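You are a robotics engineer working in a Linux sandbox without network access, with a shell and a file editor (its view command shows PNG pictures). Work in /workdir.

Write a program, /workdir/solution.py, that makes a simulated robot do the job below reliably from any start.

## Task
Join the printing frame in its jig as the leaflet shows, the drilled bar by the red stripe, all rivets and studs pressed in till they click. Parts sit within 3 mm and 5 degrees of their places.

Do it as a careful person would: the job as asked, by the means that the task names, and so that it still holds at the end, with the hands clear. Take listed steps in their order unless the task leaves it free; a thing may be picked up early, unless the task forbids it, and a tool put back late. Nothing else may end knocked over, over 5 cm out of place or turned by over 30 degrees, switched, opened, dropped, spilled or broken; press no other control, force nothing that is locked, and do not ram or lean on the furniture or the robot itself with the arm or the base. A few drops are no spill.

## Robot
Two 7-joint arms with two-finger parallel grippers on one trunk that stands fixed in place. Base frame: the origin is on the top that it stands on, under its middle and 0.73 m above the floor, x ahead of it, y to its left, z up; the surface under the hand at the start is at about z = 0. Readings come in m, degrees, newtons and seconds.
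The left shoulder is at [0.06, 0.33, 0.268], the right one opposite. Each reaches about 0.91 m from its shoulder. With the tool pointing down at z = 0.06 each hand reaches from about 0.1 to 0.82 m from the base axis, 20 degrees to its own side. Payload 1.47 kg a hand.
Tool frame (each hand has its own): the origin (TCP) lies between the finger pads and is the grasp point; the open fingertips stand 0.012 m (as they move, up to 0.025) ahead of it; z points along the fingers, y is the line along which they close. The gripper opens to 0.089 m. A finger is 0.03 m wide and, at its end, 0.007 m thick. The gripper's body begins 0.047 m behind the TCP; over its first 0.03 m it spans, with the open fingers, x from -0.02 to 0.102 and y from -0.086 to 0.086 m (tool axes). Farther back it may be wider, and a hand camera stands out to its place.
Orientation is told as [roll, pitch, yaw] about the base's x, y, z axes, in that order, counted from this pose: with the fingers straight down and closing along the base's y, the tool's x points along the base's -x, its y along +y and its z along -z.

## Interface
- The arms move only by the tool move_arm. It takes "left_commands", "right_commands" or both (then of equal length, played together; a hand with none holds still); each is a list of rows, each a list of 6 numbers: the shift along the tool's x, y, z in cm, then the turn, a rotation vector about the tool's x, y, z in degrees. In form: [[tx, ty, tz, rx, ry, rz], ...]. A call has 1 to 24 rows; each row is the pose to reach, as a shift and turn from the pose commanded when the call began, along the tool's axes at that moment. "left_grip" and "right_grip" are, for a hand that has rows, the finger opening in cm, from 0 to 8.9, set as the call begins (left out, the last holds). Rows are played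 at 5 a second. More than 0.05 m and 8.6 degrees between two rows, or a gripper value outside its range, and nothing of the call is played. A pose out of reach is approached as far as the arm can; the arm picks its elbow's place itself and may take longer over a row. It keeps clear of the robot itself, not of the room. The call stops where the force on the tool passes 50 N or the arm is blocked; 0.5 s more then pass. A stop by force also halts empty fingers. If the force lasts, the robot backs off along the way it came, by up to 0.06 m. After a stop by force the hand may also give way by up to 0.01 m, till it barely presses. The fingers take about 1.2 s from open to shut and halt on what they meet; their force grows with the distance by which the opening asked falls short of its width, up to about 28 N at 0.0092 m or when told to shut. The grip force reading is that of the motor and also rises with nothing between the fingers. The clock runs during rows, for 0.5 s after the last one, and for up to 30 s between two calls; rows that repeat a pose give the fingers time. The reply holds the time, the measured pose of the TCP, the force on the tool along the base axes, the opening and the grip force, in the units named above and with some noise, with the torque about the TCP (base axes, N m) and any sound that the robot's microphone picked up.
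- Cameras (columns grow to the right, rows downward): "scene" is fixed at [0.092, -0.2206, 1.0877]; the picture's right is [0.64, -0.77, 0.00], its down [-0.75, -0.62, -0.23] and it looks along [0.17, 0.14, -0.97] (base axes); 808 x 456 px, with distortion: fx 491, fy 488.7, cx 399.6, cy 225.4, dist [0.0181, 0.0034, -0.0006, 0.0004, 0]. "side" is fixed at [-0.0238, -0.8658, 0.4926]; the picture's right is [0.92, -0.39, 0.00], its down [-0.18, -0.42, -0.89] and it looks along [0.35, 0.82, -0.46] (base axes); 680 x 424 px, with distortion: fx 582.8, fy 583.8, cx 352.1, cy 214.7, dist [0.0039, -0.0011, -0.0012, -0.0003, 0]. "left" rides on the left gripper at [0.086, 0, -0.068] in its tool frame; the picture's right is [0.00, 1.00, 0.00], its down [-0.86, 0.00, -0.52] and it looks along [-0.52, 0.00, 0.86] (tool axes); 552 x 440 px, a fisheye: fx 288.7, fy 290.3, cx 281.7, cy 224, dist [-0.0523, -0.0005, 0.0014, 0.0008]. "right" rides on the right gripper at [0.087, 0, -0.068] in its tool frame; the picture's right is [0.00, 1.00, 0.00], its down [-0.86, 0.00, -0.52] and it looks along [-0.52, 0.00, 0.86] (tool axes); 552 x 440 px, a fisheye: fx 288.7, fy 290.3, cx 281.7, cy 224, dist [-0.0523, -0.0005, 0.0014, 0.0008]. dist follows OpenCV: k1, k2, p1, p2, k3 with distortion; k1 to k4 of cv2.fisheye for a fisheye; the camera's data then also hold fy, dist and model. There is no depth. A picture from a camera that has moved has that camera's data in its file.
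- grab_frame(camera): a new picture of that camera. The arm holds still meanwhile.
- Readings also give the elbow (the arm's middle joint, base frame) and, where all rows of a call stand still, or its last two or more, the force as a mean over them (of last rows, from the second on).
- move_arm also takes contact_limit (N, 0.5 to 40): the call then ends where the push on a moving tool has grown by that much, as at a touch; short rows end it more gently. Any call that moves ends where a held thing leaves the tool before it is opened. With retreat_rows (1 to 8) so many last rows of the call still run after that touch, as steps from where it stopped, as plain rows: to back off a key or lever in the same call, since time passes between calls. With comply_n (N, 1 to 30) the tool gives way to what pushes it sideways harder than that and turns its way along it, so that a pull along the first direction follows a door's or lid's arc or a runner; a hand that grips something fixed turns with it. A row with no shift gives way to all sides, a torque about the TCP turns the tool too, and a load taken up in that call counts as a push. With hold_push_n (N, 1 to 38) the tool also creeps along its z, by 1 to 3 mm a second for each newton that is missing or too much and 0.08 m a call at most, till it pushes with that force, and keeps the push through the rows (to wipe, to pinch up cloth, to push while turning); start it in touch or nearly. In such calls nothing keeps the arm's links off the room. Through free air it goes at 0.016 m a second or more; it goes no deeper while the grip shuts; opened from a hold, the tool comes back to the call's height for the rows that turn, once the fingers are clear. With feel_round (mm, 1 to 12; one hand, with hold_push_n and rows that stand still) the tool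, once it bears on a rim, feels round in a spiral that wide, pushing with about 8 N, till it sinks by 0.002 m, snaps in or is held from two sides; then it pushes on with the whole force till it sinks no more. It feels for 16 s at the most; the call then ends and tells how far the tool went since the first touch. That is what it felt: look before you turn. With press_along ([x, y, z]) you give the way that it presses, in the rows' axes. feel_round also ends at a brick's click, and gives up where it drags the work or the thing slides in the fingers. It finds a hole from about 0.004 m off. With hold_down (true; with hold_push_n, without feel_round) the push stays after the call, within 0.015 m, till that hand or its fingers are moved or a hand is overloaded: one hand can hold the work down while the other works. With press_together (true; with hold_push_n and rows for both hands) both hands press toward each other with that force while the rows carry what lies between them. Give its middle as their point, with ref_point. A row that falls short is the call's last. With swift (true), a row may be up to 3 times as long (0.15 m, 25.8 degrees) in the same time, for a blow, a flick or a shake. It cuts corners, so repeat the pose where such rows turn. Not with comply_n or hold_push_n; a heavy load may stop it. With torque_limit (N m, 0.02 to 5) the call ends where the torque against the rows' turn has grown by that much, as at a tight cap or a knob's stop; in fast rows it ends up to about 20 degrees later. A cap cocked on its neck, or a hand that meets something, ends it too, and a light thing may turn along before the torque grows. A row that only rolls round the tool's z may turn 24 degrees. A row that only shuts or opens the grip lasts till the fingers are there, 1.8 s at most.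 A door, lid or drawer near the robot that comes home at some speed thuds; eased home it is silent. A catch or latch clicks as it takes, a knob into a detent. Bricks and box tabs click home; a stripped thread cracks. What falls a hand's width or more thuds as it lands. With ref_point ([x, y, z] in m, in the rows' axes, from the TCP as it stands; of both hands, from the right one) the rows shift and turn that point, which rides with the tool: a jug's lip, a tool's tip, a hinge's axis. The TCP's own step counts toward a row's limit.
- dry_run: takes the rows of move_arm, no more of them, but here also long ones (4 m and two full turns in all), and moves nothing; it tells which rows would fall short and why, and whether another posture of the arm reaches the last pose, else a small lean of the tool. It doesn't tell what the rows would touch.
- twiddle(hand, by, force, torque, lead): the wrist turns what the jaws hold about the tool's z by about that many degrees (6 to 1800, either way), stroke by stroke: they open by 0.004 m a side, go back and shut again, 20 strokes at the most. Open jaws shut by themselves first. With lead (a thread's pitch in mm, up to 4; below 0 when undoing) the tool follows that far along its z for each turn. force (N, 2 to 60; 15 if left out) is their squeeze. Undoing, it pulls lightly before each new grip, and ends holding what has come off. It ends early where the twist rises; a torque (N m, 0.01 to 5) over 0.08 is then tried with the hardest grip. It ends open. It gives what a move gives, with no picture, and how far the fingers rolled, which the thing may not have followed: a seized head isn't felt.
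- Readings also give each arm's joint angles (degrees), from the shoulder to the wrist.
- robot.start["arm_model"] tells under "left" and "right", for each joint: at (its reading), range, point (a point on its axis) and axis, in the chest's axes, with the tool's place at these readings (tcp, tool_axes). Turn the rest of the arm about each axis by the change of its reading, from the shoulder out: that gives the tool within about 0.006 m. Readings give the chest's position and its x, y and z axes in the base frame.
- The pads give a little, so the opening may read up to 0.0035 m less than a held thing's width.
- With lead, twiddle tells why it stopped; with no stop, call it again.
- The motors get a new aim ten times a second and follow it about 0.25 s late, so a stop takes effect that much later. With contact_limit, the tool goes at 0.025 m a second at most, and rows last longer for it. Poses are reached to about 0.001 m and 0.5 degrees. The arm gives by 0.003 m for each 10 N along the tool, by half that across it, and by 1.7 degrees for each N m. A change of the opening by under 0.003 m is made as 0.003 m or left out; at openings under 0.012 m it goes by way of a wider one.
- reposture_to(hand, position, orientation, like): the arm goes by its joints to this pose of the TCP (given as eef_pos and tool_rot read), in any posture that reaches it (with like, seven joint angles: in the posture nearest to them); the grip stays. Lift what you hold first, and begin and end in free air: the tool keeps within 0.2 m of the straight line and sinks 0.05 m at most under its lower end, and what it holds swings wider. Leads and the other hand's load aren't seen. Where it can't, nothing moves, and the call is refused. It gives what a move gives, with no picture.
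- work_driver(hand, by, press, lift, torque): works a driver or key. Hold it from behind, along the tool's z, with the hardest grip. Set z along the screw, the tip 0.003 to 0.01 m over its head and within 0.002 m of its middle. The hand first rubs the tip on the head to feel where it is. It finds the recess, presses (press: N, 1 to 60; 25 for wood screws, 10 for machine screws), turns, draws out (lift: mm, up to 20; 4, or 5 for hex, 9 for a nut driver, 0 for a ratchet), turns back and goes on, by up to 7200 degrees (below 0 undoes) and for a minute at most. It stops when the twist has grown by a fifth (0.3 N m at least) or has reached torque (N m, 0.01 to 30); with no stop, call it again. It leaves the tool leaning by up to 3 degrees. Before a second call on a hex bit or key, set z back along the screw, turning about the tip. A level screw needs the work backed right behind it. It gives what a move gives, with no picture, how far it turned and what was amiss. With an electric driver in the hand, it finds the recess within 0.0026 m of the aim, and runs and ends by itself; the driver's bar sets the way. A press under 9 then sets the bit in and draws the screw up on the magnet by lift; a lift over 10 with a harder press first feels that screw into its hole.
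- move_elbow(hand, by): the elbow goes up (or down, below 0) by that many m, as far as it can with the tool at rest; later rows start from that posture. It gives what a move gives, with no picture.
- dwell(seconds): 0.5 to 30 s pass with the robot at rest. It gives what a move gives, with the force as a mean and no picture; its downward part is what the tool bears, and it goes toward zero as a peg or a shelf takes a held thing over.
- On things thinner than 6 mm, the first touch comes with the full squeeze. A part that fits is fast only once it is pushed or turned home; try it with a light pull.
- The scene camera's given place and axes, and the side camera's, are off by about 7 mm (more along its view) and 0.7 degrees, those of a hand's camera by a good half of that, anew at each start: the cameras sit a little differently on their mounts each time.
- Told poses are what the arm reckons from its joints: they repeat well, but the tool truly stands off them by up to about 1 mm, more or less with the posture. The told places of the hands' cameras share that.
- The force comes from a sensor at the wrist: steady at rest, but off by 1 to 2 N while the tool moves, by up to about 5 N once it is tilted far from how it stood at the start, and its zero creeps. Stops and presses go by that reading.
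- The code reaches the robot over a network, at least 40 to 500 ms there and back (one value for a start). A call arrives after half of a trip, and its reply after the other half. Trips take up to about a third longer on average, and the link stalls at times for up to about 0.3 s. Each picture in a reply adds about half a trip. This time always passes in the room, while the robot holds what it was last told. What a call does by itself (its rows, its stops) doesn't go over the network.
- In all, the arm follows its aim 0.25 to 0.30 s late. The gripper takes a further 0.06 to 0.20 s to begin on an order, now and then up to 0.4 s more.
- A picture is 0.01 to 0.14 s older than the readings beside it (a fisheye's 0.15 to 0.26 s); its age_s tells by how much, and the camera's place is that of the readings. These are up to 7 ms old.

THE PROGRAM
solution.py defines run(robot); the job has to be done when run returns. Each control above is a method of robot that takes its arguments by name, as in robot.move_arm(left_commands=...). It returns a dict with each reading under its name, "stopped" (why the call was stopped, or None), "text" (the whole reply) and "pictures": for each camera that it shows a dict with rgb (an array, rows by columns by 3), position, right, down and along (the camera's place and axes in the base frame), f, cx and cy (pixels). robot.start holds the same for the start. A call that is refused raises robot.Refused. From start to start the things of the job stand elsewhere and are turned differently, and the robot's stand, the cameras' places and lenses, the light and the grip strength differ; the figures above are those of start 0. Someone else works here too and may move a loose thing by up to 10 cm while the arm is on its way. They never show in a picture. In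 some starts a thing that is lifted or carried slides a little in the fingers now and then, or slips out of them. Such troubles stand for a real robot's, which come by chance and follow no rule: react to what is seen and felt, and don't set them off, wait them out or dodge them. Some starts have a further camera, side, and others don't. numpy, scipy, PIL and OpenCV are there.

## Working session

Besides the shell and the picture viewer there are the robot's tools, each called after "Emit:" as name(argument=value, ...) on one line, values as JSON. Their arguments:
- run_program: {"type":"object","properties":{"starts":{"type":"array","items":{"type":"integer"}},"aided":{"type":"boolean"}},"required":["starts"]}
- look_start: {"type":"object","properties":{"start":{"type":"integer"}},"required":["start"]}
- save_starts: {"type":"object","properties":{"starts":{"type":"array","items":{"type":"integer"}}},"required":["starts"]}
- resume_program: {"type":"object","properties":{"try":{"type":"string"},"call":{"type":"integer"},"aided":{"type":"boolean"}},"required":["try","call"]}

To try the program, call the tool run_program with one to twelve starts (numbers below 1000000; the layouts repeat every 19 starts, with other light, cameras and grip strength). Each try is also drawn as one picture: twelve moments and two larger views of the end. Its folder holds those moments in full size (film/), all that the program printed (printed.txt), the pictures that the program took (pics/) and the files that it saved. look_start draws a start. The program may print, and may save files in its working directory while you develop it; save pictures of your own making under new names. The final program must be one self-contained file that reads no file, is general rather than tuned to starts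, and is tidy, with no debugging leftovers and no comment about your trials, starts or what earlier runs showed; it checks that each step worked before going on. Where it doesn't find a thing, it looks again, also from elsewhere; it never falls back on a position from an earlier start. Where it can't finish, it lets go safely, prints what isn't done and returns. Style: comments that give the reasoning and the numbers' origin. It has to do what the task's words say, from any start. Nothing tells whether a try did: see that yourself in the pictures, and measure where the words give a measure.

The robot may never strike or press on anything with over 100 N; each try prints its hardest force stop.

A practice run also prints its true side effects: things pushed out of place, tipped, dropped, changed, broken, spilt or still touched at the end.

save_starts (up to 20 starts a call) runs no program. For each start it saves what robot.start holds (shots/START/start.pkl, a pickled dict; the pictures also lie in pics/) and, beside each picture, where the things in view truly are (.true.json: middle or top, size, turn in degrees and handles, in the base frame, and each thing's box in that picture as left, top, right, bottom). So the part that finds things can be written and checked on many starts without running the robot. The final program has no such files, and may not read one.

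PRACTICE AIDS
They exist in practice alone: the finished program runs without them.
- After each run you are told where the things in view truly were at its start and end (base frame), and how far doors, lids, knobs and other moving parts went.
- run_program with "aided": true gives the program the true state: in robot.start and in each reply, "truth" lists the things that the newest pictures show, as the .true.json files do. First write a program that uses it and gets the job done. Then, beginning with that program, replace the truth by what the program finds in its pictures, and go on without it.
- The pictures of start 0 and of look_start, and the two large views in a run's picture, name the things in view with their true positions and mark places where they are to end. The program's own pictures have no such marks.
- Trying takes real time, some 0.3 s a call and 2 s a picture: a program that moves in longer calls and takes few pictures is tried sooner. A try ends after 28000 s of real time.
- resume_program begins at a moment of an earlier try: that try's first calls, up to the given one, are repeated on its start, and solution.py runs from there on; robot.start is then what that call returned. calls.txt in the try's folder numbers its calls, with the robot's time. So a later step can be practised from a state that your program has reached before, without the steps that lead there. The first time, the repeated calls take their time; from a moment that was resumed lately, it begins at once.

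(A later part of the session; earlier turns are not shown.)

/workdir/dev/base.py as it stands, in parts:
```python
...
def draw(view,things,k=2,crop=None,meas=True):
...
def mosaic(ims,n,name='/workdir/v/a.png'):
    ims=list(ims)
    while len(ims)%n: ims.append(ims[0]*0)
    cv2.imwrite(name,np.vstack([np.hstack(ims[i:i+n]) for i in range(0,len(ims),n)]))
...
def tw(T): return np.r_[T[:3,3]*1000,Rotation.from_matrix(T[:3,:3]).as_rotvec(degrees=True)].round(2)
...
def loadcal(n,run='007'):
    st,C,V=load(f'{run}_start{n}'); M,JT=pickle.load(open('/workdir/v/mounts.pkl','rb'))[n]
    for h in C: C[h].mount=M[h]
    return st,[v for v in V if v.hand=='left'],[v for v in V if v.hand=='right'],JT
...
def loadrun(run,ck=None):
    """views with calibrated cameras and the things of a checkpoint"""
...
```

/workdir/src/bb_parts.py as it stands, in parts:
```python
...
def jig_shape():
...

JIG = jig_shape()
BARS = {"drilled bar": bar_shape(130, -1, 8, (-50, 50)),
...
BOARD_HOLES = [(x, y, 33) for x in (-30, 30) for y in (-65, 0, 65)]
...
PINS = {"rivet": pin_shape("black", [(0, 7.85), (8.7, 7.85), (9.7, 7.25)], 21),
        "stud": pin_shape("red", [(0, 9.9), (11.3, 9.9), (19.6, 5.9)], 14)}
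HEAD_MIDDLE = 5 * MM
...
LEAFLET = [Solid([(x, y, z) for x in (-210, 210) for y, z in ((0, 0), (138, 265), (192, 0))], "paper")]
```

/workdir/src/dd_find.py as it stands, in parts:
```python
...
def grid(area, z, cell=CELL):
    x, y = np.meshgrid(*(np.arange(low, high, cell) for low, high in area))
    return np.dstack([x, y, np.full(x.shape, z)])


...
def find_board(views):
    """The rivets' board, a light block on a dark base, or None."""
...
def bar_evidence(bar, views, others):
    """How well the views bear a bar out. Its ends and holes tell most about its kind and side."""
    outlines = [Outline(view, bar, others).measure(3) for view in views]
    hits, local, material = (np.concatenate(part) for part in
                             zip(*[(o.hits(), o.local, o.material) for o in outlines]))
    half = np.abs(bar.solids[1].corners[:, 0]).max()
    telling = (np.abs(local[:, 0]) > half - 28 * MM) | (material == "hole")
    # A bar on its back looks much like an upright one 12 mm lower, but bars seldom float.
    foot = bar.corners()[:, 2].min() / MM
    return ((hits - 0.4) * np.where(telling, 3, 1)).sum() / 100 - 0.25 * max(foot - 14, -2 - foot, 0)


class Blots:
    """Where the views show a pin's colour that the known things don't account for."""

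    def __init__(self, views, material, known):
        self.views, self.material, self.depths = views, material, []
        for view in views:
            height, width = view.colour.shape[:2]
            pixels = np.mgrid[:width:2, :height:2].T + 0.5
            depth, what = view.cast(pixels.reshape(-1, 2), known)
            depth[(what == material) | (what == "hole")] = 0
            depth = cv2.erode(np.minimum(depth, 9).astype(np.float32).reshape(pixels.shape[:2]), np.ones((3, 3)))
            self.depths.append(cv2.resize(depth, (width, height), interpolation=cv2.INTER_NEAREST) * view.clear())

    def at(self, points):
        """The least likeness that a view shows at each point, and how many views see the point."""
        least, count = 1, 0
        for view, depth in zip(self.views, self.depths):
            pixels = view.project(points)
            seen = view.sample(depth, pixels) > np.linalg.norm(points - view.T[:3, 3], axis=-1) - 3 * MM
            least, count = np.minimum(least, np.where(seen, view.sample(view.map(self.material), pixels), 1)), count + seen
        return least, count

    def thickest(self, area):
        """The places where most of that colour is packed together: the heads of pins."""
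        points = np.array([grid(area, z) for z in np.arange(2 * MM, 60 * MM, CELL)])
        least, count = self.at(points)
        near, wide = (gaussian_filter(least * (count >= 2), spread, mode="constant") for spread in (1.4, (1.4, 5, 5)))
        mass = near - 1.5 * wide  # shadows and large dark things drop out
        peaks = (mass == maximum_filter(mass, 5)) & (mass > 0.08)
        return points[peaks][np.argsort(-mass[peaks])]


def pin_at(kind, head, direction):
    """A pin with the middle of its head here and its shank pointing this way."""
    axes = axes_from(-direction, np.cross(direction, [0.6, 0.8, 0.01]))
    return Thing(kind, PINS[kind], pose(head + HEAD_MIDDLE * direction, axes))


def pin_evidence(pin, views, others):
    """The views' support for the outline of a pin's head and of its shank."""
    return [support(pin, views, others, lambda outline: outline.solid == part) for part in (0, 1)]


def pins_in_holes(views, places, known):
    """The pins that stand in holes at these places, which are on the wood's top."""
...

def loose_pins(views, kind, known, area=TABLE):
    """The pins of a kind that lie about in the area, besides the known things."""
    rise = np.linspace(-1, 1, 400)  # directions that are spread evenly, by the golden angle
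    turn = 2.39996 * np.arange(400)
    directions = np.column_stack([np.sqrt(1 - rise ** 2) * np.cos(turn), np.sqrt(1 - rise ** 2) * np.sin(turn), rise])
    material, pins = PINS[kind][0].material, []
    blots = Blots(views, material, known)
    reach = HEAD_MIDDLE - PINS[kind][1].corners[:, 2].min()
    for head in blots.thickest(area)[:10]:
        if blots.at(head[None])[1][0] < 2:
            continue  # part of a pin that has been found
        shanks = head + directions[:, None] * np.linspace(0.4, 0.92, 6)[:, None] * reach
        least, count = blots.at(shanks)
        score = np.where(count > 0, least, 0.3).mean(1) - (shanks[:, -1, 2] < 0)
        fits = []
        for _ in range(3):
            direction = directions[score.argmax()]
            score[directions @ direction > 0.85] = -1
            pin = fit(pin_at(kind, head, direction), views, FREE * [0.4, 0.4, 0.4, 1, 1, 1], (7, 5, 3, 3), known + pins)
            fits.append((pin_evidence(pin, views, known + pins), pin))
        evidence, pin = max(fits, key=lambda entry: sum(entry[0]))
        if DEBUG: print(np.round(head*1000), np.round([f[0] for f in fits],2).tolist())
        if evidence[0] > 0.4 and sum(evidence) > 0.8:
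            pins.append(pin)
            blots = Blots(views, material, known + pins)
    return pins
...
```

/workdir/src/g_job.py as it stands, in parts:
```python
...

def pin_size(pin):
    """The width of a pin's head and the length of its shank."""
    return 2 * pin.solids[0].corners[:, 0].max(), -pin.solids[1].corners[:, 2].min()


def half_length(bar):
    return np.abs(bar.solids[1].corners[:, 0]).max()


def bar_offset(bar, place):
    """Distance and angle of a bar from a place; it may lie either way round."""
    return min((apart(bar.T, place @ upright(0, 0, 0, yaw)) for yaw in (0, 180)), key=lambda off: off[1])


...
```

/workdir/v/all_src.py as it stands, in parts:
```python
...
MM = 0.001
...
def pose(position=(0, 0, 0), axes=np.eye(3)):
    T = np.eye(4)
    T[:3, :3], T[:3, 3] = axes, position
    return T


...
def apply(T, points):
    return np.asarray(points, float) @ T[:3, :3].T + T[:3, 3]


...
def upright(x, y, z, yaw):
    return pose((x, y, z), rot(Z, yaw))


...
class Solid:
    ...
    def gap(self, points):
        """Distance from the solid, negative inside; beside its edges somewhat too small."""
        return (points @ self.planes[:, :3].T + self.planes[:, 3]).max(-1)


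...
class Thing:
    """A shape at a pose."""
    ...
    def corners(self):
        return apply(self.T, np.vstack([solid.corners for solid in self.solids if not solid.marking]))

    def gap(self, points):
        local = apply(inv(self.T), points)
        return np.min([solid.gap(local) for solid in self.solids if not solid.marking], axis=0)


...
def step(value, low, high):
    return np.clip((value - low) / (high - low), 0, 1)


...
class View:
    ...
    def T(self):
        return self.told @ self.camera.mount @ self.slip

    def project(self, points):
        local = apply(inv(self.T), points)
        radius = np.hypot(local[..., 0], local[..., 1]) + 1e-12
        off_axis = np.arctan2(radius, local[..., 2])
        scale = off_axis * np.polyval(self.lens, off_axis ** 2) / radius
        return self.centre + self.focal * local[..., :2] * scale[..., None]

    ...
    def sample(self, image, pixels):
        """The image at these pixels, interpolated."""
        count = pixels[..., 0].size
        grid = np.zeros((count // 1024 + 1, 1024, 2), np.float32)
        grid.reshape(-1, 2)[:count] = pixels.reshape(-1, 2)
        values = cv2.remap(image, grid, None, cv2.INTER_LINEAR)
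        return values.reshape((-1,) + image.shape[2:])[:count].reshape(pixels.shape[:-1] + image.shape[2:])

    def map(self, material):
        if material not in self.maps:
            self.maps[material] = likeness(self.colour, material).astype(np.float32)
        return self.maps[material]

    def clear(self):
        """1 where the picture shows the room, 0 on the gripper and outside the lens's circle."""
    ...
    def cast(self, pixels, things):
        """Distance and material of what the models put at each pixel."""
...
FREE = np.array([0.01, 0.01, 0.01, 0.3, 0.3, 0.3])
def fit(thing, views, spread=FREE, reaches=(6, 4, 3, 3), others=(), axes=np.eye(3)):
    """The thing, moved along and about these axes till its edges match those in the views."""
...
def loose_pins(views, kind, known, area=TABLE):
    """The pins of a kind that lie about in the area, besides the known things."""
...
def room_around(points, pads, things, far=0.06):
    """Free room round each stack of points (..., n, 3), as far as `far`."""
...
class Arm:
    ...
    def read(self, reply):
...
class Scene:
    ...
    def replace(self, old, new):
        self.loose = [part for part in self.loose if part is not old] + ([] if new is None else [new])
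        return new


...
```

Emit:
run_program(starts=[0])

```text
start 0: the program crashed; ended at 376 s after 193 calls; force stops 0; side effects: none; picture: runs/009_start0/film.png
truly, at the start (base frame, m): frame jig middle [0.308, -0.011, 0.015], turned -90.0 degrees; short bar middle [0.356, 0.383, 0.021], turned 176.0 degrees; drilled long bar middle [0.31, 0.322, 0.021], turned -2.0 degrees; short bar middle [0.307, 0.264, 0.021], turned -2.0 degrees; plain long bar middle [0.305, 0.206, 0.021], turned -2.0 degrees; black push rivet middle [0.296, -0.227, 0.007], turned 63.0 degrees; black push rivet middle [0.271, -0.378, 0.028], turned -90.0 degrees; black push rivet middle [0.297, -0.196, 0.007], turned 35.0 degrees; black push rivet middle [0.373, -0.432, 0.008], turned -67.0 degrees; red register stud middle [0.401, -0.318, 0.036], turned -90.0 degrees; red register stud middle [0.401, -0.378, 0.036], turned -90.0 degrees; frame leaflet middle [0.578, 0.023, 0.133], turned -91.0 degrees; rivet board middle [0.336, -0.348, 0.017], turned -90.0 degrees; timber board middle [0.312, 0.293, 0.009], turned -92.0 degrees
truly, at the end (base frame, m): frame jig middle [0.308, -0.011, 0.015], turned -90.0 degrees; short bar middle [0.309, -0.127, 0.024], turned -180.0 degrees; drilled long bar middle [0.401, -0.01, 0.024], turned 90.0 degrees; short bar middle [0.309, 0.107, 0.024], turned 0.0 degrees; plain long bar middle [0.217, -0.01, 0.024], turned 90.0 degrees; black push rivet middle [0.296, -0.227, 0.007], turned 63.0 degrees; black push rivet middle [0.4, -0.127, 0.031], turned -141.0 degrees; black push rivet middle [0.297, -0.196, 0.007], turned 35.0 degrees; black push rivet middle [0.373, -0.432, 0.008], turned -67.0 degrees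; red register stud middle [0.401, -0.318, 0.036], turned -90.0 degrees; red register stud middle [0.401, -0.378, 0.036], turned -90.0 degrees; rivet board middle [0.336, -0.348, 0.017], turned -90.0 degrees; timber board middle [0.312, 0.293, 0.009], turned -92.0 degrees; frame leaflet middle [0.578, 0.023, 0.133], turned -91.0 degrees
ar [-0.4, -0.8, 0.9, -0.2, 0.5, -0.1] support 0.94
# 125 in hand [0.1, -0.0, -0.9, -0.0, 0.4, 0.1] support 0.77
# 125 jig [-0.9, 0.7, 0.8, -0.0, -0.2, -0.1] support 0.88
# 127 down [0.3, -0.3, -0.5, -0.0, 0.1, -0.0]
# 128 slid [0.3, -0.3, -0.4, -0.1, 0.0, -0.0]
# 132 jig [-1.2, 0.6, 0.4, 0.2, 0.0, -0.1] support 0.80
# 132 built [0.1, 0.7, -0.0, 0.0, 0.0, 0.0] support 0.89
# 132 checkpoint second short bar
# 136 jig [0.2, 0.9, 0.1, 0.1, 0.1, -0.1] support 0.77
# 138 closed 0.009358441873809303
# 140 checkpoint closed
# 140 == first rivet
# 150 board [0.2, -0.1, -0.3, -0.0, -0.0, -0.0]
# 150 pin [270.6, -377.9, 32.6] -> [270.7, -377.9, 33.4] [ 0. -0. -1.] [0.6 0. ]
# 150 grip [12.2, 0.0, 26.8] [0.34 0.   0.94] 0.026699999999999998
# 155 hover [0.1 0.2 0. ] [0.55 0.  ]
# 164 in hand [ 0.3 -0.   0.1] [0.0, -0.2, -0.0] [0.6  0.16]
# 164 jig [-0.6, 0.8, 0.0, -0.0, 0.0, -0.0] support 0.64
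# 164 hole [-0.7  0.8  0. ] bar [0.1, 0.3, 0.0, 0.0, -0.0, 0.0] support 0.88
# 166 tip [  0.5  -0.2 -18.6] of 19.0
# 170 jig [-0.6, 0.6, -0.1, -0.1, 0.1, 0.0] support 0.69
# 170 hole [-0.8  0.7  0. ] bar [0.2, 0.2, 0.0, -0.0, 0.0, -0.0] support 0.77
# 170 stands [-0.1, 0.1, 1.7, -0.0, -0.1, -0.0] [0.47 0.  ]
# 170 checkpoint first rivet
# 174 jig [-0.2, 0.3, 0.4, -0.1, 0.1, -0.0] support 0.75
# 174 hole [-1.   0.4  0. ] bar [0.5, 0.0, -0.0, 0.0, -0.0, 0.0] support 0.87
# 176 touch [ 0.7 -0.2  1.6]
# 177 pressed [ 0.9 -0.1  1.6] [-0.7 -0.6  1.8]
# 178 pressed [ 0.9 -0.1  1.6] [-0.6 -0.5  1.7]
# 179 pressed [ 1.  -0.2  1.6] [-0.6 -0.4  1.7]
# 180 pressed [0.8 0.  1.6] [-0.7 -0.6  1.7]
# 181 pressed [0.8 0.1 0.1] [-14.  -10.7  36.8]
# 184 checkpoint first rivet
# 184 == second rivet
# 193 board [-0.3, 0.4, -0.1, -0.1, 0.1, 0.0]
Traceback (most recent call last):
  File "solution.py", line 1779, in run
    try: go(REC)
         ~~^^^^^
  File "solution.py", line 1797, in go
    arm=job.pick_pin(name); job.set_pin(arm,name); checkpoint(job,name); job.press_pin(arm,name); checkpoint(job,name)
  File "solution.py", line 1621, in pick_pin
    pin, views = self.inspect_pin(arm, pin)
                 ~~~~~~~~~~~~~~~~^^^^^^^^^^
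  File "solution.py", line 1547, in inspect_pin
    raise Trouble("a %s isn't where it was" % pin.kind)
<run_path>.Trouble: a rivet isn't where it was
```

```bash
cd /workdir; head -42 runs/009_start0/printed.txt | cut -c1-900; awk '/^  \[13[678] /||/^  \[1(5[5-9]|6[0-9]|7[0-9]|8[0-3]) /' runs/009_start0/trace.txt | grep -v "dwel\|picture" | cut -c1-330
```

```text
# 54 [('jig', [307.9, -11.1, -0.0, 0.0, -0.0, -90.1]), ('board', [335.6, -348.1, -0.0, -0.0, -0.0, 90.0]), ('leaflet', [481.0, 26.0, 0.0, -0.0, -0.0, -91.0]), ('stud', [400.5, -378.0, 30.7, 0.0, 0.0, -0.0]), ('rivet', [270.6, -377.9, 32.6, -0.0, 0.0, 0.0]), ('stud', [400.8, -318.1, 32.2, 0.0, -0.0, -0.0]), ('rivet', [293.3, -226.8, 13.0, 44.8, -38.7, -119.0]), ('rivet', [299.2, -199.9, 7.0, -10.5, 92.3, -114.6]), ('rivet', [504.7, -110.5, 47.5, -27.6, -100.7, -134.9]), ('plain bar', [305.4, 206.2, 20.2, 0.5, 1.5, 177.6]), ('short bar', [307.6, 263.9, 20.2, 0.9, 5.0, 177.6]), ('drilled bar', [310.0, 322.5, 20.8, 0.0, -1.2, 177.7]), ('short bar', [356.6, 384.0, 20.3, 0.1, -2.1, 175.6])]
# 54 checkpoint surveyed
# 54 == drilled long bar
# 58 bar [-0.6, -0.8, 0.4, 0.7, 0.1, -0.1] support 0.94
# 66 in hand [-0.7, -0.0, -0.4, 0.1, -0.1, -0.1] support 0.80
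# 66 jig [-1.4, -0.2, 0.0, 0.2, 0.0, -0.1] support 0.69
# 68 down [0.2, 0.9, -0.2, 0.2, 0.0, 0.0]
# 69 slid [0.0, 1.2, -0.2, 0.2, 0.0, 0.1]
# 73 jig [-1.3, -0.1, -0.3, 0.1, -0.0, -0.1] support 0.76
# 73 built [-0.7, 0.7, 0.0, 0.0, 0.0, 0.1] support 0.88
# 73 checkpoint drilled long bar
# 73 == plain long bar
# 77 bar [-0.5, -0.9, 0.9, -0.6, 0.2, 0.0] support 0.93
# 85 in hand [-0.5, -0.1, -0.5, 0.0, 0.3, -0.0] support 0.83
# 85 jig [-0.9, 0.1, 1.0, 0.2, 0.4, -0.0] support 0.77
# 87 down [0.1, -0.6, -1.4, 0.2, -0.2, 0.0]
# 88 slid [0.3, -0.8, -0.1, 0.2, -0.1, 0.0]
# 92 jig [-0.9, -0.3, 0.4, 0.1, 0.0, 0.0] support 0.80
# 92 built [-0.9, -0.9, -0.0, 0.0, -0.0, -0.1] support 0.85
# 92 checkpoint plain long bar
# 92 == first short bar
# 96 bar [-0.2, -1.0, 0.6, 0.2, 0.1, -0.1] support 0.93
# 106 in hand [-0.2, -0.0, -0.4, -0.0, 0.1, 0.1] support 0.69
# 106 jig [-1.0, 0.9, -0.2, -0.1, -0.3, 0.0] support 0.82
# 108 down [0.1, -1.5, -1.1, 0.1, 0.0, 0.0]
# 109 slid [0.3, -0.2, 1.1, 0.1, 0.0, 0.0]
# 113 jig [-1.2, 1.1, -0.2, -0.0, -0.2, 0.0] support 0.84
# 113 built [0.9, 1.0, 0.0, -0.0, -0.0, 0.0] support 0.87
# 113 checkpoint first short bar
# 113 == second short bar
# 117 bar [-0.4, -0.8, 0.9, -0.2, 0.5, -0.1] support 0.94
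# 125 in hand [0.1, -0.0, -0.9, -0.0, 0.4, 0.1] support 0.77
# 125 jig [-0.9, 0.7, 0.8, -0.0, -0.2, -0.1] support 0.88
# 127 down [0.3, -0.3, -0.5, -0.0, 0.1, -0.0]
# 128 slid [0.3, -0.3, -0.4, -0.1, 0.0, -0.0]
# 132 jig [-1.2, 0.6, 0.4, 0.2, 0.0, -0.1] support 0.80
# 132 built [0.1, 0.7, -0.0, 0.0, 0.0, 0.0] support 0.89
# 132 checkpoint second short bar
# 136 jig [0.2, 0.9, 0.1, 0.1, 0.1, -0.1] support 0.77
# 138 closed 0.009358441873809303
# 140 checkpoint closed
# 140 == first rivet
  [137 move l t=271/276 p=[215.3, -48.4, 44.7] r=[-0.1, -0.2, 89.8] F=[0.3, 0.4, -0.5] w=41.3/0 q=[54, 9, 13, 142, -4, 30, -19] {'contact_limit': 4} ] err=[-0.3, -0.2, -0.2, 0.1, -0.0, 0.1]
  [138 move l t=276/282 p=[225.0, -48.2, 44.8] r=[-0.1, -0.2, 89.8] F=[-1.0, 0.7, 0.0] w=41.3/0 q=[54, 9, 12, 141, -4, 30, -21] {'contact_limit': 3} stopped in row 20 (left hand): touch] err=[-0.0, -0.0, -0.1, 0.1, -0.0, 0.1]
  [156 move r t=306/308 p=[267.9, -377.7, 84.9] r=[-0.1, -20.1, 180.0] F=[-0.2, 0.1, 0.1] w=26.4/0 q=[-8, -20, -2, 161, -4, 59, -7]  ] err=[-0.6, 0.0, 0.1, 0.1, 0.1, -0.0]
  [157 move r t=310/311 p=[268.7, -377.7, 62.7] r=[-0.1, -20.0, 180.0] F=[-0.2, 0.0, 0.2] w=26.4/0 q=[-8, -15, -2, 162, -5, 53, -6] {'contact_limit': 3} ] err=[0.2, 0.0, -0.1, 0.1, 0.0, -0.0]
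  [158 move r t=311/312 p=[268.7, -377.7, 62.7] r=[-0.1, -20.0, 180.0] F=[-0.2, -0.1, 0.3] w=15.6/28 q=[-8, -15, -2, 162, -5, 53, -6] {'right_grip': 0} ] err=[0.2, 0.0, -0.1, 0.1, 0.0, -0.0]
  [159 move r t=315/315 p=[268.8, -377.6, 87.3] r=[-0.1, -20.0, 180.0] F=[0.0, -0.1, 0.0] w=15.6/28 q=[-8, -20, -2, 161, -4, 59, -7] {'contact_limit': 30} ] err=[0.3, 0.1, 0.5, 0.1, 0.0, -0.0]
  [160 move r t=316/317 p=[268.1, -378.1, 122.6] r=[-0.1, -20.0, 180.0] F=[-0.1, -0.1, -0.2] w=15.6/28 q=[-8, -26, -2, 158, -4, 67, -7]  ] err=[-0.4, -0.4, -0.2, 0.1, 0.0, -0.0]
  [161 repo r t=319/320 p=[398.4, -125.8, 116.6] r=[0.1, -19.9, 130.0] F=[-0.4, -0.4, 0.0] w=15.6/28 q=[8, 0, 14, 137, 24, 52, 56] dq=5  ]
  [162 move r t=320/322 p=[397.9, -126.3, 98.1] r=[0.2, -19.9, 130.0] F=[-0.2, -0.4, 0.0] w=15.6/28 q=[8, 3, 15, 138, 25, 49, 55]  ] err=[-0.4, 0.3, -0.2, -0.2, 0.1, 0.2]
  [165 move r t=323/325 p=[399.7, -125.5, 89.4] r=[0.2, -19.9, 130.0] F=[-0.3, -0.3, 0.2] w=15.6/27 q=[8, 4, 15, 138, 25, 48, 54]  ] err=[-0.0, -0.4, -0.0, -0.0, 0.2, 0.2]
  [166 move r t=328/332 p=[399.7, -125.6, 67.8] r=[0.2, -19.9, 130.0] F=[-0.1, -0.5, 0.0] w=15.6/28 q=[8, 7, 15, 138, 25, 44, 53] {'contact_limit': 3} ] err=[-0.0, -0.5, 0.4, -0.0, 0.2, 0.2]
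  [167 move r t=330/335 p=[399.7, -125.6, 67.8] r=[0.2, -19.9, 130.0] F=[-0.1, -0.2, 0.2] w=25.2/0 q=[8, 7, 15, 138, 25, 44, 53] {'right_grip': 2.57} ] err=[-0.0, -0.5, 0.4, -0.0, 0.2, 0.2]
  [168 move r t=331/336 p=[399.7, -125.9, 117.3] r=[0.1, -19.8, 129.9] F=[-0.1, -0.4, 0.1] w=25.2/0 q=[8, 0, 14, 136, 24, 52, 56]  ] err=[-0.0, -0.8, -0.1, -0.1, 0.0, 0.0]
  [171 move r t=335/340 p=[399.9, -125.8, 117.1] r=[0.1, -19.9, 130.0] F=[0.0, -0.1, 0.1] w=0.0/20 q=[8, 0, 14, 136, 24, 52, 56] {'right_grip': 0} ] err=[0.2, -0.7, -0.3, 0.0, 0.1, 0.1]
  [172 repo r t=338/343 p=[400.1, -128.6, 130.4] r=[-0.2, 0.2, 60.1] F=[0.3, -0.5, 0.1] w=0.0/20 q=[16, -6, 15, 141, 2, 45, 149] dq=1  ]
  [175 move r t=341/346 p=[401.1, -127.3, 90.5] r=[-0.1, 0.3, 60.2] F=[0.0, -0.1, 0.2] w=0.0/21 q=[16, 0, 15, 143, 0, 38, 151]  ] err=[0.7, -0.2, 0.4, -0.3, 0.1, 0.2]
  [176 move r t=345/351 p=[401.1, -127.3, 71.7] r=[-0.1, 0.2, 60.2] F=[-0.2, -0.1, 0.9] w=0.0/22 q=[16, 2, 15, 143, -2, 34, 152] {'contact_limit': 3} stopped in row 18 (right hand): touch] err=[0.7, -0.2, 0.0, -0.2, 0.0, 0.2]
  [177 move r t=348/356 p=[401.3, -127.2, 71.7] r=[-0.1, 0.3, 60.2] F=[-0.7, -0.6, 1.8] w=0.0/22 q=[16, 3, 15, 143, -2, 34, 152] {'contact_limit': 10} stopped in row 8 (right hand): touch] err=[0.9, -0.1, 0.0, -0.3, 0.1, 0.2]
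  [178 move r t=350/362 p=[401.3, -127.2, 71.7] r=[-0.1, 0.3, 60.2] F=[-0.6, -0.5, 1.7] w=0.0/22 q=[16, 3, 15, 143, -2, 34, 152] {'contact_limit': 10} stopped in row 8 (right hand): touch] err=[0.9, -0.1, 0.0, -0.3, 0.1, 0.2]
  [179 move r t=352/368 p=[401.4, -127.3, 71.7] r=[-0.1, 0.3, 60.2] F=[-0.6, -0.4, 1.7] w=0.0/22 q=[16, 3, 15, 143, -2, 34, 152] {'contact_limit': 10} stopped in row 8 (right hand): touch] err=[1.0, -0.2, 0.0, -0.3, 0.1, 0.2]
  [180 move r t=355/374 p=[401.2, -127.1, 71.7] r=[-0.1, 0.3, 60.2] F=[-0.7, -0.6, 1.7] w=0.0/22 q=[16, 3, 15, 143, -2, 34, 152] {'contact_limit': 10} stopped in row 7 (right hand): touch] err=[0.8, 0.0, 0.0, -0.3, 0.1, 0.2]
  [181 move r t=357/379 p=[401.2, -127.0, 70.2] r=[-0.2, 0.5, 60.2] F=[-14.0, -10.7, 36.8] w=0.0/22 q=[16, 3, 15, 143, -2, 34, 152] {'hold_push_n': 36} heard: snap] err=[0.8, 0.1, -1.5, -0.5, 0.1, 0.2]
  [182 move r t=359/381 p=[399.8, -127.0, 113.5] r=[-0.1, 0.0, 60.2] F=[0.0, 0.0, 0.0] w=0.0/21 q=[16, -4, 15, 142, 1, 42, 150]  ] err=[0.0, 0.0, 0.0, 0.0, 0.0, 0.0]
```

```bash
cd /workdir; grep "picture" runs/009_start0/trace.txt | tr -d '\n' | sed 's/picture //g; s/  / /g' | cut -c1-900; cat > dev/t11.py <<'E'
exec(open('/workdir/dev/base.py').read())
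DEBUG=True
st,V,sc=loadrun('009')
views=V[-3:]; P=np.array([0.296,-0.212,0.008])
known=[sc.jig,sc.board,sc.leaflet,*sc.built.values()]
pins=loose_pins(views,'rivet',known,[(at-0.04,at+0.04) for at in P[:2]]); print([tw(p.T) for p in pins])
ims=[draw(v,pins,k=3,crop=(P,450)) for v in views]
views=V[11:14]
known=[sc.jig,sc.board,sc.leaflet]+[t for t in loadrun('009',54)[2].loose[:3]]
pins=loose_pins(views,'rivet',known,((0.12, 0.55), (-0.6, -0.1))); print([tw(p.T) for p in pins])
ims+=[draw(v,pins,k=2,crop=((0.33,-0.33,0),600)) for v in views]
mosaic([cv2.resize(i,(500,500)) for i in ims],3)
E
python dev/t11.py
```

```text
 [4 0 left] [7 1 left] [10 2 left] [13 3 left] [16 4 left] [19 5 left] [23 6 right] [26 7 right] [29 8 right] [32 9 right] [35 10 right] [38 11 right] [41 12 right] [44 13 right] [48 14 left] [51 15 left] [54 16 left] [58 17 left] [66 18 left] [73 19 left] [77 20 left] [85 21 left] [92 22 left] [96 23 left] [106 24 left] [113 25 left] [117 26 left] [125 27 left] [132 28 left] [136 29 left] [144 30 right] [147 31 right] [150 32 right] [155 33 right] [164 34 right] [170 35 right] [174 36 right] [184 37 right] [187 38 right] [190 39 right] [193 40 right]
[ 301. -222.   26.] [[0.18, 0.06], [0.19, 0.11], [0.23, 0.32]]
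[ 301. -204.   11.] [[0.72, 0.76], [0.38, 0.22], [0.31, 0.11]]
[ 328. -216.   56.] [[0.09, 0.11], [0.08, 0.15], [0.08, 0.11]]
[ 313. -195.   35.] [[0.07, 0.13], [0.12, 0.09], [0.06, 0.25]]
[ 274. -219.   59.] [[0.04, 0.11], [0.01, 0.23], [0.01, 0.13]]
[array([ 299.4 , -200.25,    7.74,  -18.19,   97.52, -117.45])]
[ 372. -423.   29.] [[0.37, 0.24], [0.4, 0.62], [0.37, 0.74]]
[ 294. -228.   20.] [[0.62, 0.81], [0.53, 0.52], [0.62, 0.55]]
[ 303. -204.   11.] [[0.73, 0.6], [0.83, 0.81], [0.73, 0.32]]
[ 543. -594.   38.] [[0.2, 0.32], [0.18, 0.25], [0.2, 0.29]]
[ 222. -168.   26.] [[0.27, 0.37], [0.35, 0.45], [0.39, 0.44]]
[ 213. -123.   17.] [[0.15, 0.27], [0.14, 0.29], [0.17, 0.05]]
[ 480. -594.   38.] [[0.21, 0.0], [0.22, 0.11], [0.23, 0.0]]
[ 501. -153.   53.] [[0.4, 0.38], [0.39, 0.29], [0.35, 0.09]]
[ 387. -165.   17.] [[0.19, 0.34], [0.3, 0.36], [0.27, 0.33]]
[ 504. -108.   53.] [[0.45, 0.15], [0.4, 0.08], [0.45, 0.48]]
[array([ 293.33, -226.85,   12.97,   44.81,  -38.69, -119.  ]), array([ 299.24, -199.86,    6.95,  -10.52,   92.33, -114.56]), array([ 504.67, -110.52,   47.51,  -27.65, -100.7 , -134.94])]
```

View /workdir/v/a.png

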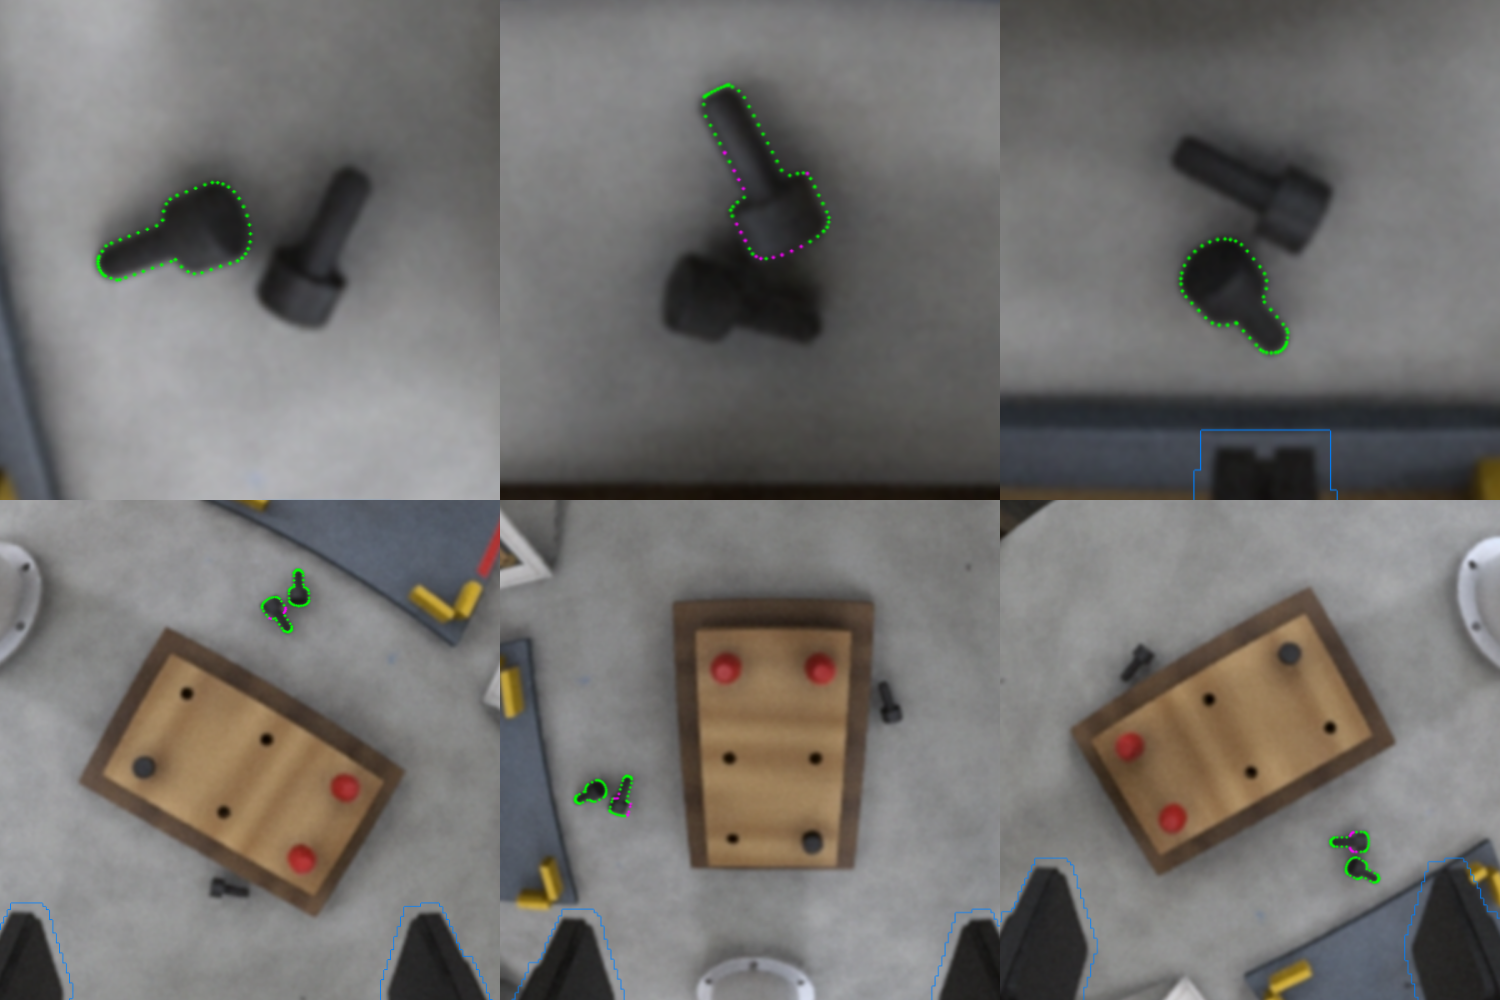

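```bash
cd /workdir; python - <<'E'
s=open('src/dd_find.py').read()
a=s.index('class Blots:'); b=s.index('def pin_at(')
s=s[:a]+'''class Blots:
    """Small patches of a pin's colour in a view, where no known thing accounts for them."""

    def __init__(self, view, material, known):
        self.view, self.map = view, view.map(material)
        if material == "black":
            # Shade can be as dark as a rivet, but not much darker than everything round it.
            around = cv2.morphologyEx(view.colour, cv2.MORPH_CLOSE, np.ones((45, 45)))
            self.map = self.map * step((view.colour / (around + 0.01)).min(2), 0.85, 0.62)
        height, width = self.map.shape
        pixels = np.mgrid[:width:2, :height:2].T + 0.5
        depth, what = view.cast(pixels.reshape(-1, 2), known)
        depth[np.isin(what, (material, "hole", "paper"))] = 0  # the leaflet has pictures of pins
        depth = cv2.erode(np.minimum(depth, 9).astype(np.float32).reshape(pixels.shape[:2]), np.ones((3, 3)))
        self.depth = cv2.resize(depth, (width, height), interpolation=cv2.INTER_NEAREST) * view.clear()

    def at(self, pixels, distance):
        """The likeness at these pixels, and whether something so far away would show there."""
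        seen = self.view.sample(self.depth, pixels) > distance - 5 * MM
        return self.view.sample(self.map, pixels) * seen, seen

    def at_points(self, points):
        return self.at(self.view.project(points), np.linalg.norm(points - self.view.T[:3, 3], axis=-1))

    def match(self, heads, tips, radius):
        """-1 to 1: how well pins from these heads to these tips would fill the blots, and no more."""
        distance = np.linalg.norm(heads - self.view.T[:3, 3], axis=-1)[:, None]
        scale = self.view.focal[0] / distance
        head = self.view.project(heads)
        shank = self.view.project(tips) - head
        length = np.linalg.norm(shank, axis=1, keepdims=True) + 1e-9
        along = shank / length * scale
        across = along[:, ::-1] * [1, -1]
        rim = radius + 3 * MM
        waist = head + along * np.maximum(0.8 * length / scale, rim)
        inside = [head + side * (radius - 2.5 * MM) * across for side in (-1, 1)] + [head - 3 * MM * along]
        inside += [head + share * shank for share in (0.45, 0.7, 0.92)]
        outside = [head + side * rim * across for side in (-1, 1)] + [waist + side * 7 * MM * across for side in (-1, 1)]
        outside += [head - rim * along, head + along * np.maximum(length / scale + 5 * MM, rim)]
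        filled, seen = self.at(np.stack(inside, 1), distance)
        spilt, _ = self.at(np.stack(outside, 1), distance)
        return (filled + 0.5 * ~seen).mean(1) - seen.mean(1) * spilt.mean(1)


'''+s[b:]
a=s.index('def loose_pins(')
s=s[:a]+'''def loose_pins(views, kind, known, area, count):
    """Up to `count` pins of a kind that lie about in the area, besides the known things; best first."""
    rise = np.linspace(-0.8, 1, 150)  # directions that are spread evenly, by the golden angle
    turn = 2.39996 * np.arange(150)
    directions = np.column_stack([np.sqrt(1 - rise ** 2) * np.cos(turn), np.sqrt(1 - rise ** 2) * np.sin(turn), rise])
    pins, model = [], Thing(kind, PINS[kind], np.eye(4))
    width, length = pin_size(model)
    blots = [Blots(view, model.solids[0].material, known) for view in views]

    def clearance(points):
        return np.minimum(points[:, 2], room_around(points[:, None], 0, known))

    # A head can only be where all views that see the place show its colour, and it lies on something.
    heads = np.array([grid(area, z, 2 * MM) for z in np.arange(4 * MM, 56 * MM, 2 * MM)]).reshape(-1, 3)
    lookers = np.zeros(len(heads))
    for blot in blots:
        colour, seen = blot.at_points(heads)
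        heads, lookers = heads[(colour > 0.4) | ~seen], (lookers + seen)[(colour > 0.4) | ~seen]
    heads = heads[lookers >= 2]
    height = clearance(heads)
    heads, height = (values[(height > 3.5 * MM) & (height < 22 * MM)] for values in (heads, height))
    if not len(heads):
        return []
    scores = []
    for direction in directions:
        tips = heads + (length + HEAD_MIDDLE) * direction
        scores.append(np.mean([blot.match(heads, tips, width / 2) for blot in blots], axis=0) - (clearance(tips) < -2 * MM))
    scores = np.transpose(scores) - np.maximum(height - 11 * MM, 0)[:, None] / 0.05
    for _ in range(3 * count + 2):
        i, k = np.unravel_index(scores.argmax(), scores.shape)
        if scores[i, k] < 0.4 or len(pins) == count:
            break
        pin = fit(pin_at(kind, heads[i], directions[k]), views, FREE * [0.3, 0.3, 0.3, 1, 1, 1], (5, 4, 3, 3), known + pins)
        evidence = pin_evidence(pin, views, known + pins)
        if DEBUG: print(np.round(heads[i]*1000), directions[k].round(2), scores[i,k].round(2), np.round(evidence,2), tw(pin.T)[:3], (-pin.T[:3,2]).round(2))
        scores[np.ix_(np.linalg.norm(heads - heads[i], axis=1) < 8 * MM, directions @ directions[k] > 0.8)] = -1
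        if evidence[0] > 0.35 and sum(evidence) > 0.9:
            pins.append(pin)
            scores[pin.gap(heads) < 5 * MM] = -1
    return pins
DEBUG = False
'''
open('src/dd_find.py','w').write(s)
s=open('src/g_job.py').read()
a=s.index('def pin_size'); b=s.index('def bar_offset')
t=s[a:b]; s=s[:a]+s[b:]
open('src/g_job.py','w').write(s)
s=open('src/bb_parts.py').read()
s=s.replace('JIG = jig_shape()',t+'JIG = jig_shape()')
open('src/bb_parts.py','w').write(s)
s=open('src/dd_find.py').read()
s=s.replace('''    half = np.abs(bar.solids[1].corners[:, 0]).max()
    telling = (np.abs(local[:, 0]) > half - 28 * MM)''','''    telling = (np.abs(local[:, 0]) > half_length(bar) - 28 * MM)''')
open('src/dd_find.py','w').write(s)
E
cat > dev/t11.py <<'E'
exec(open('/workdir/dev/base.py').read())
DEBUG=True
st,V,sc=loadrun('009')
views=V[-3:]; P=np.array([0.296,-0.212,0.008])
known=[sc.jig,sc.board,sc.leaflet,*sc.built.values()]
t0=time.time();pins=loose_pins(views,'rivet',known,[(at-0.04,at+0.04) for at in P[:2]],4); print(time.time()-t0)
ims=[draw(v,pins,k=3,crop=(P,450)) for v in views]
views=V[11:14]
known=[sc.jig,sc.board,sc.leaflet]+[t for t in loadrun('009',54)[2].loose[:3]]
t0=time.time();pins=loose_pins(views,'rivet',known,((0.12, 0.55), (-0.6, -0.1)),4);print(time.time()-t0)
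ims+=[draw(v,pins,k=2,crop=((0.33,-0.33,0),600)) for v in views]
mosaic([cv2.resize(i,(500,500)) for i in ims],3)
for n in (12,15,9,17):
    st,L,R,JT=loadcal(n); print('==',n,[(t['centre'],t['tilt']) for t in st['truth'] if 'push' in t['name']])
    t=[t for t in st['truth'] if 'leaflet' in t['name']][0]
    views=R[5:8]; board=find_board(views); known=[Thing('jig',JIG,JT['right'] if isinstance(JT,dict) else JT),board,Thing('leaflet',LEAFLET,upright(*t['centre'][:2],0,t['yaw'])@pose((0,-0.096,0)))]
    known+=pins_in_holes(views,apply(board.T,np.array(BOARD_HOLES)*MM),known)
    t0=time.time();pins=loose_pins(views,'rivet',known,((0.12, 0.55), (-0.6, -0.1)),4);print(len(pins),len(known)-3,time.time()-t0)
E
python dev/t11.py
```

```text
[ 304. -206.    8.] [-0.49  0.84 -0.22] 0.8 [0.71 0.75] [ 299.4  -200.24    7.7 ] [-0.45  0.87 -0.21]
[ 284. -220.    6.] [ 0.87 -0.49 -0.08] 0.79 [0.74 0.75] [ 291.44 -223.94    7.53] [ 0.88 -0.42 -0.22]
[ 304. -214.   12.] [-0.45  0.07  0.89] 0.49 [0.12 0.27] [ 301.76 -212.77   17.79] [-0.52  0.05  0.85]
[ 306. -212.   18.] [-0.84 -0.54  0.01] 0.48 [0.05 0.5 ] [ 301.99 -214.81   17.27] [-0.86 -0.5  -0.13]
[ 300. -216.   14.] [ 0.25  0.97 -0.  ] 0.48 [0.22 0.21] [ 301.44 -211.72   16.56] [ 0.19  0.96 -0.21]
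[ 302. -218.   12.] [-0.88 -0.42 -0.24] 0.45 [0.21 0.24] [ 298.61 -219.7    11.35] [-0.86 -0.35 -0.36]
[ 302. -216.    8.] [ 0.33 -0.9  -0.27] 0.44 [0.09 0.09] [ 303.68 -221.29    6.41] [ 0.31 -0.91 -0.28]
[ 306. -214.   10.] [-0.62  0.79  0.03] 0.44 [0.11 0.33] [ 302.59 -207.57   10.71] [-0.6   0.79  0.14]
[ 302. -214.   16.] [ 0.19 -0.83 -0.52] 0.43 [0.27 0.56] [ 302.7  -218.06   14.97] [ 0.24 -0.75 -0.62]
[ 306. -214.    8.] [-0.8  -0.43  0.42] 0.42 [0.01 0.45] [ 301.62 -216.4     8.58] [-0.79 -0.39  0.47]
[ 300. -218.    4.] [-0.92 -0.35  0.17] 0.4 [0.06 0.43] [ 298.54 -216.03    6.24] [-0.87 -0.48  0.13]
1.474318027496338
[ 288. -222.   10.] [ 0.87 -0.49 -0.08] 0.95 [0.77 0.79] [ 291.25 -223.77    6.76] [ 0.89 -0.42 -0.19]
[ 302. -204.    6.] [-0.49  0.84 -0.22] 0.9 [0.83 0.81] [ 299.19 -199.65    6.44] [-0.44  0.86 -0.27]
[ 364. -438.    4.] [0.12 0.96 0.25] 0.83 [0.53 0.02] [ 363.87 -431.45    7.7 ] [0.11 0.93 0.36]
[ 380. -426.    4.] [-0.73 -0.63  0.26] 0.81 [0.47 0.67] [ 375.69 -429.27    5.62] [-0.75 -0.56  0.36]
[ 214. -124.   16.] [-0.67  0.28 -0.69] 0.75 [0.17 0.  ] [ 208.63 -124.06   12.19] [-0.64  0.36 -0.68]
[ 378. -422.   20.] [-0.69 -0.7  -0.15] 0.74 [0.48 0.54] [ 373.21 -427.1    17.4 ] [-0.6 -0.7 -0.4]
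2.700166940689087
== 12 [([0.259, -0.222, 0.007], 78), ([0.257, -0.406, 0.007], 78), ([0.361, -0.225, 0.007], 78), ([0.351, -0.383, 0.016], 78)]
[ 268. -226.   10.] [-0.85  0.44 -0.28] 0.99 [0.81 0.81] [ 263.73 -223.56    6.6 ] [-0.88  0.39 -0.27]
[ 366. -234.   10.] [-0.49  0.84 -0.22] 0.92 [0.79 0.77] [ 364.21 -229.01    6.42] [-0.5   0.83 -0.25]
[ 272. -232.   22.] [-0.85  0.44 -0.28] 0.88 [0.69 0.75] [ 265.32 -226.13   13.73] [-0.87  0.4  -0.31]
[ 266. -402.    8.] [-0.88 -0.42 -0.24] 0.87 [0.8  0.79] [ 261.18 -403.33    5.66] [-0.86 -0.44 -0.25]
4 2 2.2915143966674805
== 15 [([0.305, -0.297, 0.012], 51), ([0.316, -0.402, 0.028], 0), ([0.389, -0.294, 0.016], 78), ([0.358, -0.434, 0.015], 71)]
[ 350. -436.   14.] [ 0.79 -0.37 -0.49] 0.91 [0.49 0.69] [ 353.66 -436.4    10.98] [ 0.8  -0.39 -0.45]
[ 300. -308.   14.] [ 0.43  0.75 -0.51] 0.88 [0.7  0.66] [ 302.15 -303.33    8.57] [ 0.34  0.66 -0.67]
[ 380. -300.   16.] [ 0.92  0.25 -0.29] 0.87 [0.49 0.7 ] [ 384.4  -298.91   11.59] [ 0.9   0.34 -0.26]
[ 350. -432.   28.] [ 0.79 -0.37 -0.49] 0.85 [0.45 0.66] [ 354.42 -434.13   20.37] [ 0.8  -0.42 -0.43]
4 3 1.4020230770111084
== 9 [([0.285, -0.167, 0.016], 180), ([0.301, -0.33, 0.012], 110), ([0.345, -0.227, 0.028], 0), ([0.397, -0.364, 0.007], 78)]
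[ 398. -374.    6.] [-0.1   0.99  0.09] 0.99 [0.8  0.83] [ 398.07 -369.37    4.17] [-0.12  0.99  0.02]
[ 284. -168.    6.] [ 0.19 -0.56  0.81] 0.96 [0.79 0.59] [ 285.1  -169.06    8.28] [ 0.18 -0.6   0.78]
[ 304. -338.    6.] [-0.28  0.75  0.6 ] 0.96 [0.75 0.57] [ 301.6  -335.13    8.75] [-0.3   0.79  0.53]
[ 304. -338.   22.] [-0.34  0.81 -0.47] 0.87 [0.63 0.47] [ 302.57 -334.92   16.92] [-0.24  0.89 -0.38]
4 3 2.379547357559204
== 17 [([0.313, -0.314, 0.028], 0), ([0.26, -0.405, 0.011], 105), ([0.272, -0.208, 0.007], 78), ([0.354, -0.436, 0.016], 78)]
[ 276. -220.    6.] [-0.31  0.95 -0.06] 1.0 [0.83 0.79] [ 273.73 -212.36    6.08] [-0.33  0.91 -0.25]
[ 260. -418.   10.] [-0.17  0.93 -0.32] 0.92 [0.83 0.35] [ 258.22 -410.92    6.57] [-0.17  0.86 -0.49]
[ 358. -444.   14.] [0.13 0.18 0.98] 0.92 [0.5  0.52] [ 360.23 -442.88   17.78] [0.01 0.08 1.  ]
[ 278. -224.   18.] [-0.31  0.95 -0.06] 0.82 [0.78 0.77] [ 274.66 -214.19   10.91] [-0.33  0.91 -0.26]
4 3 2.14753794670105
```

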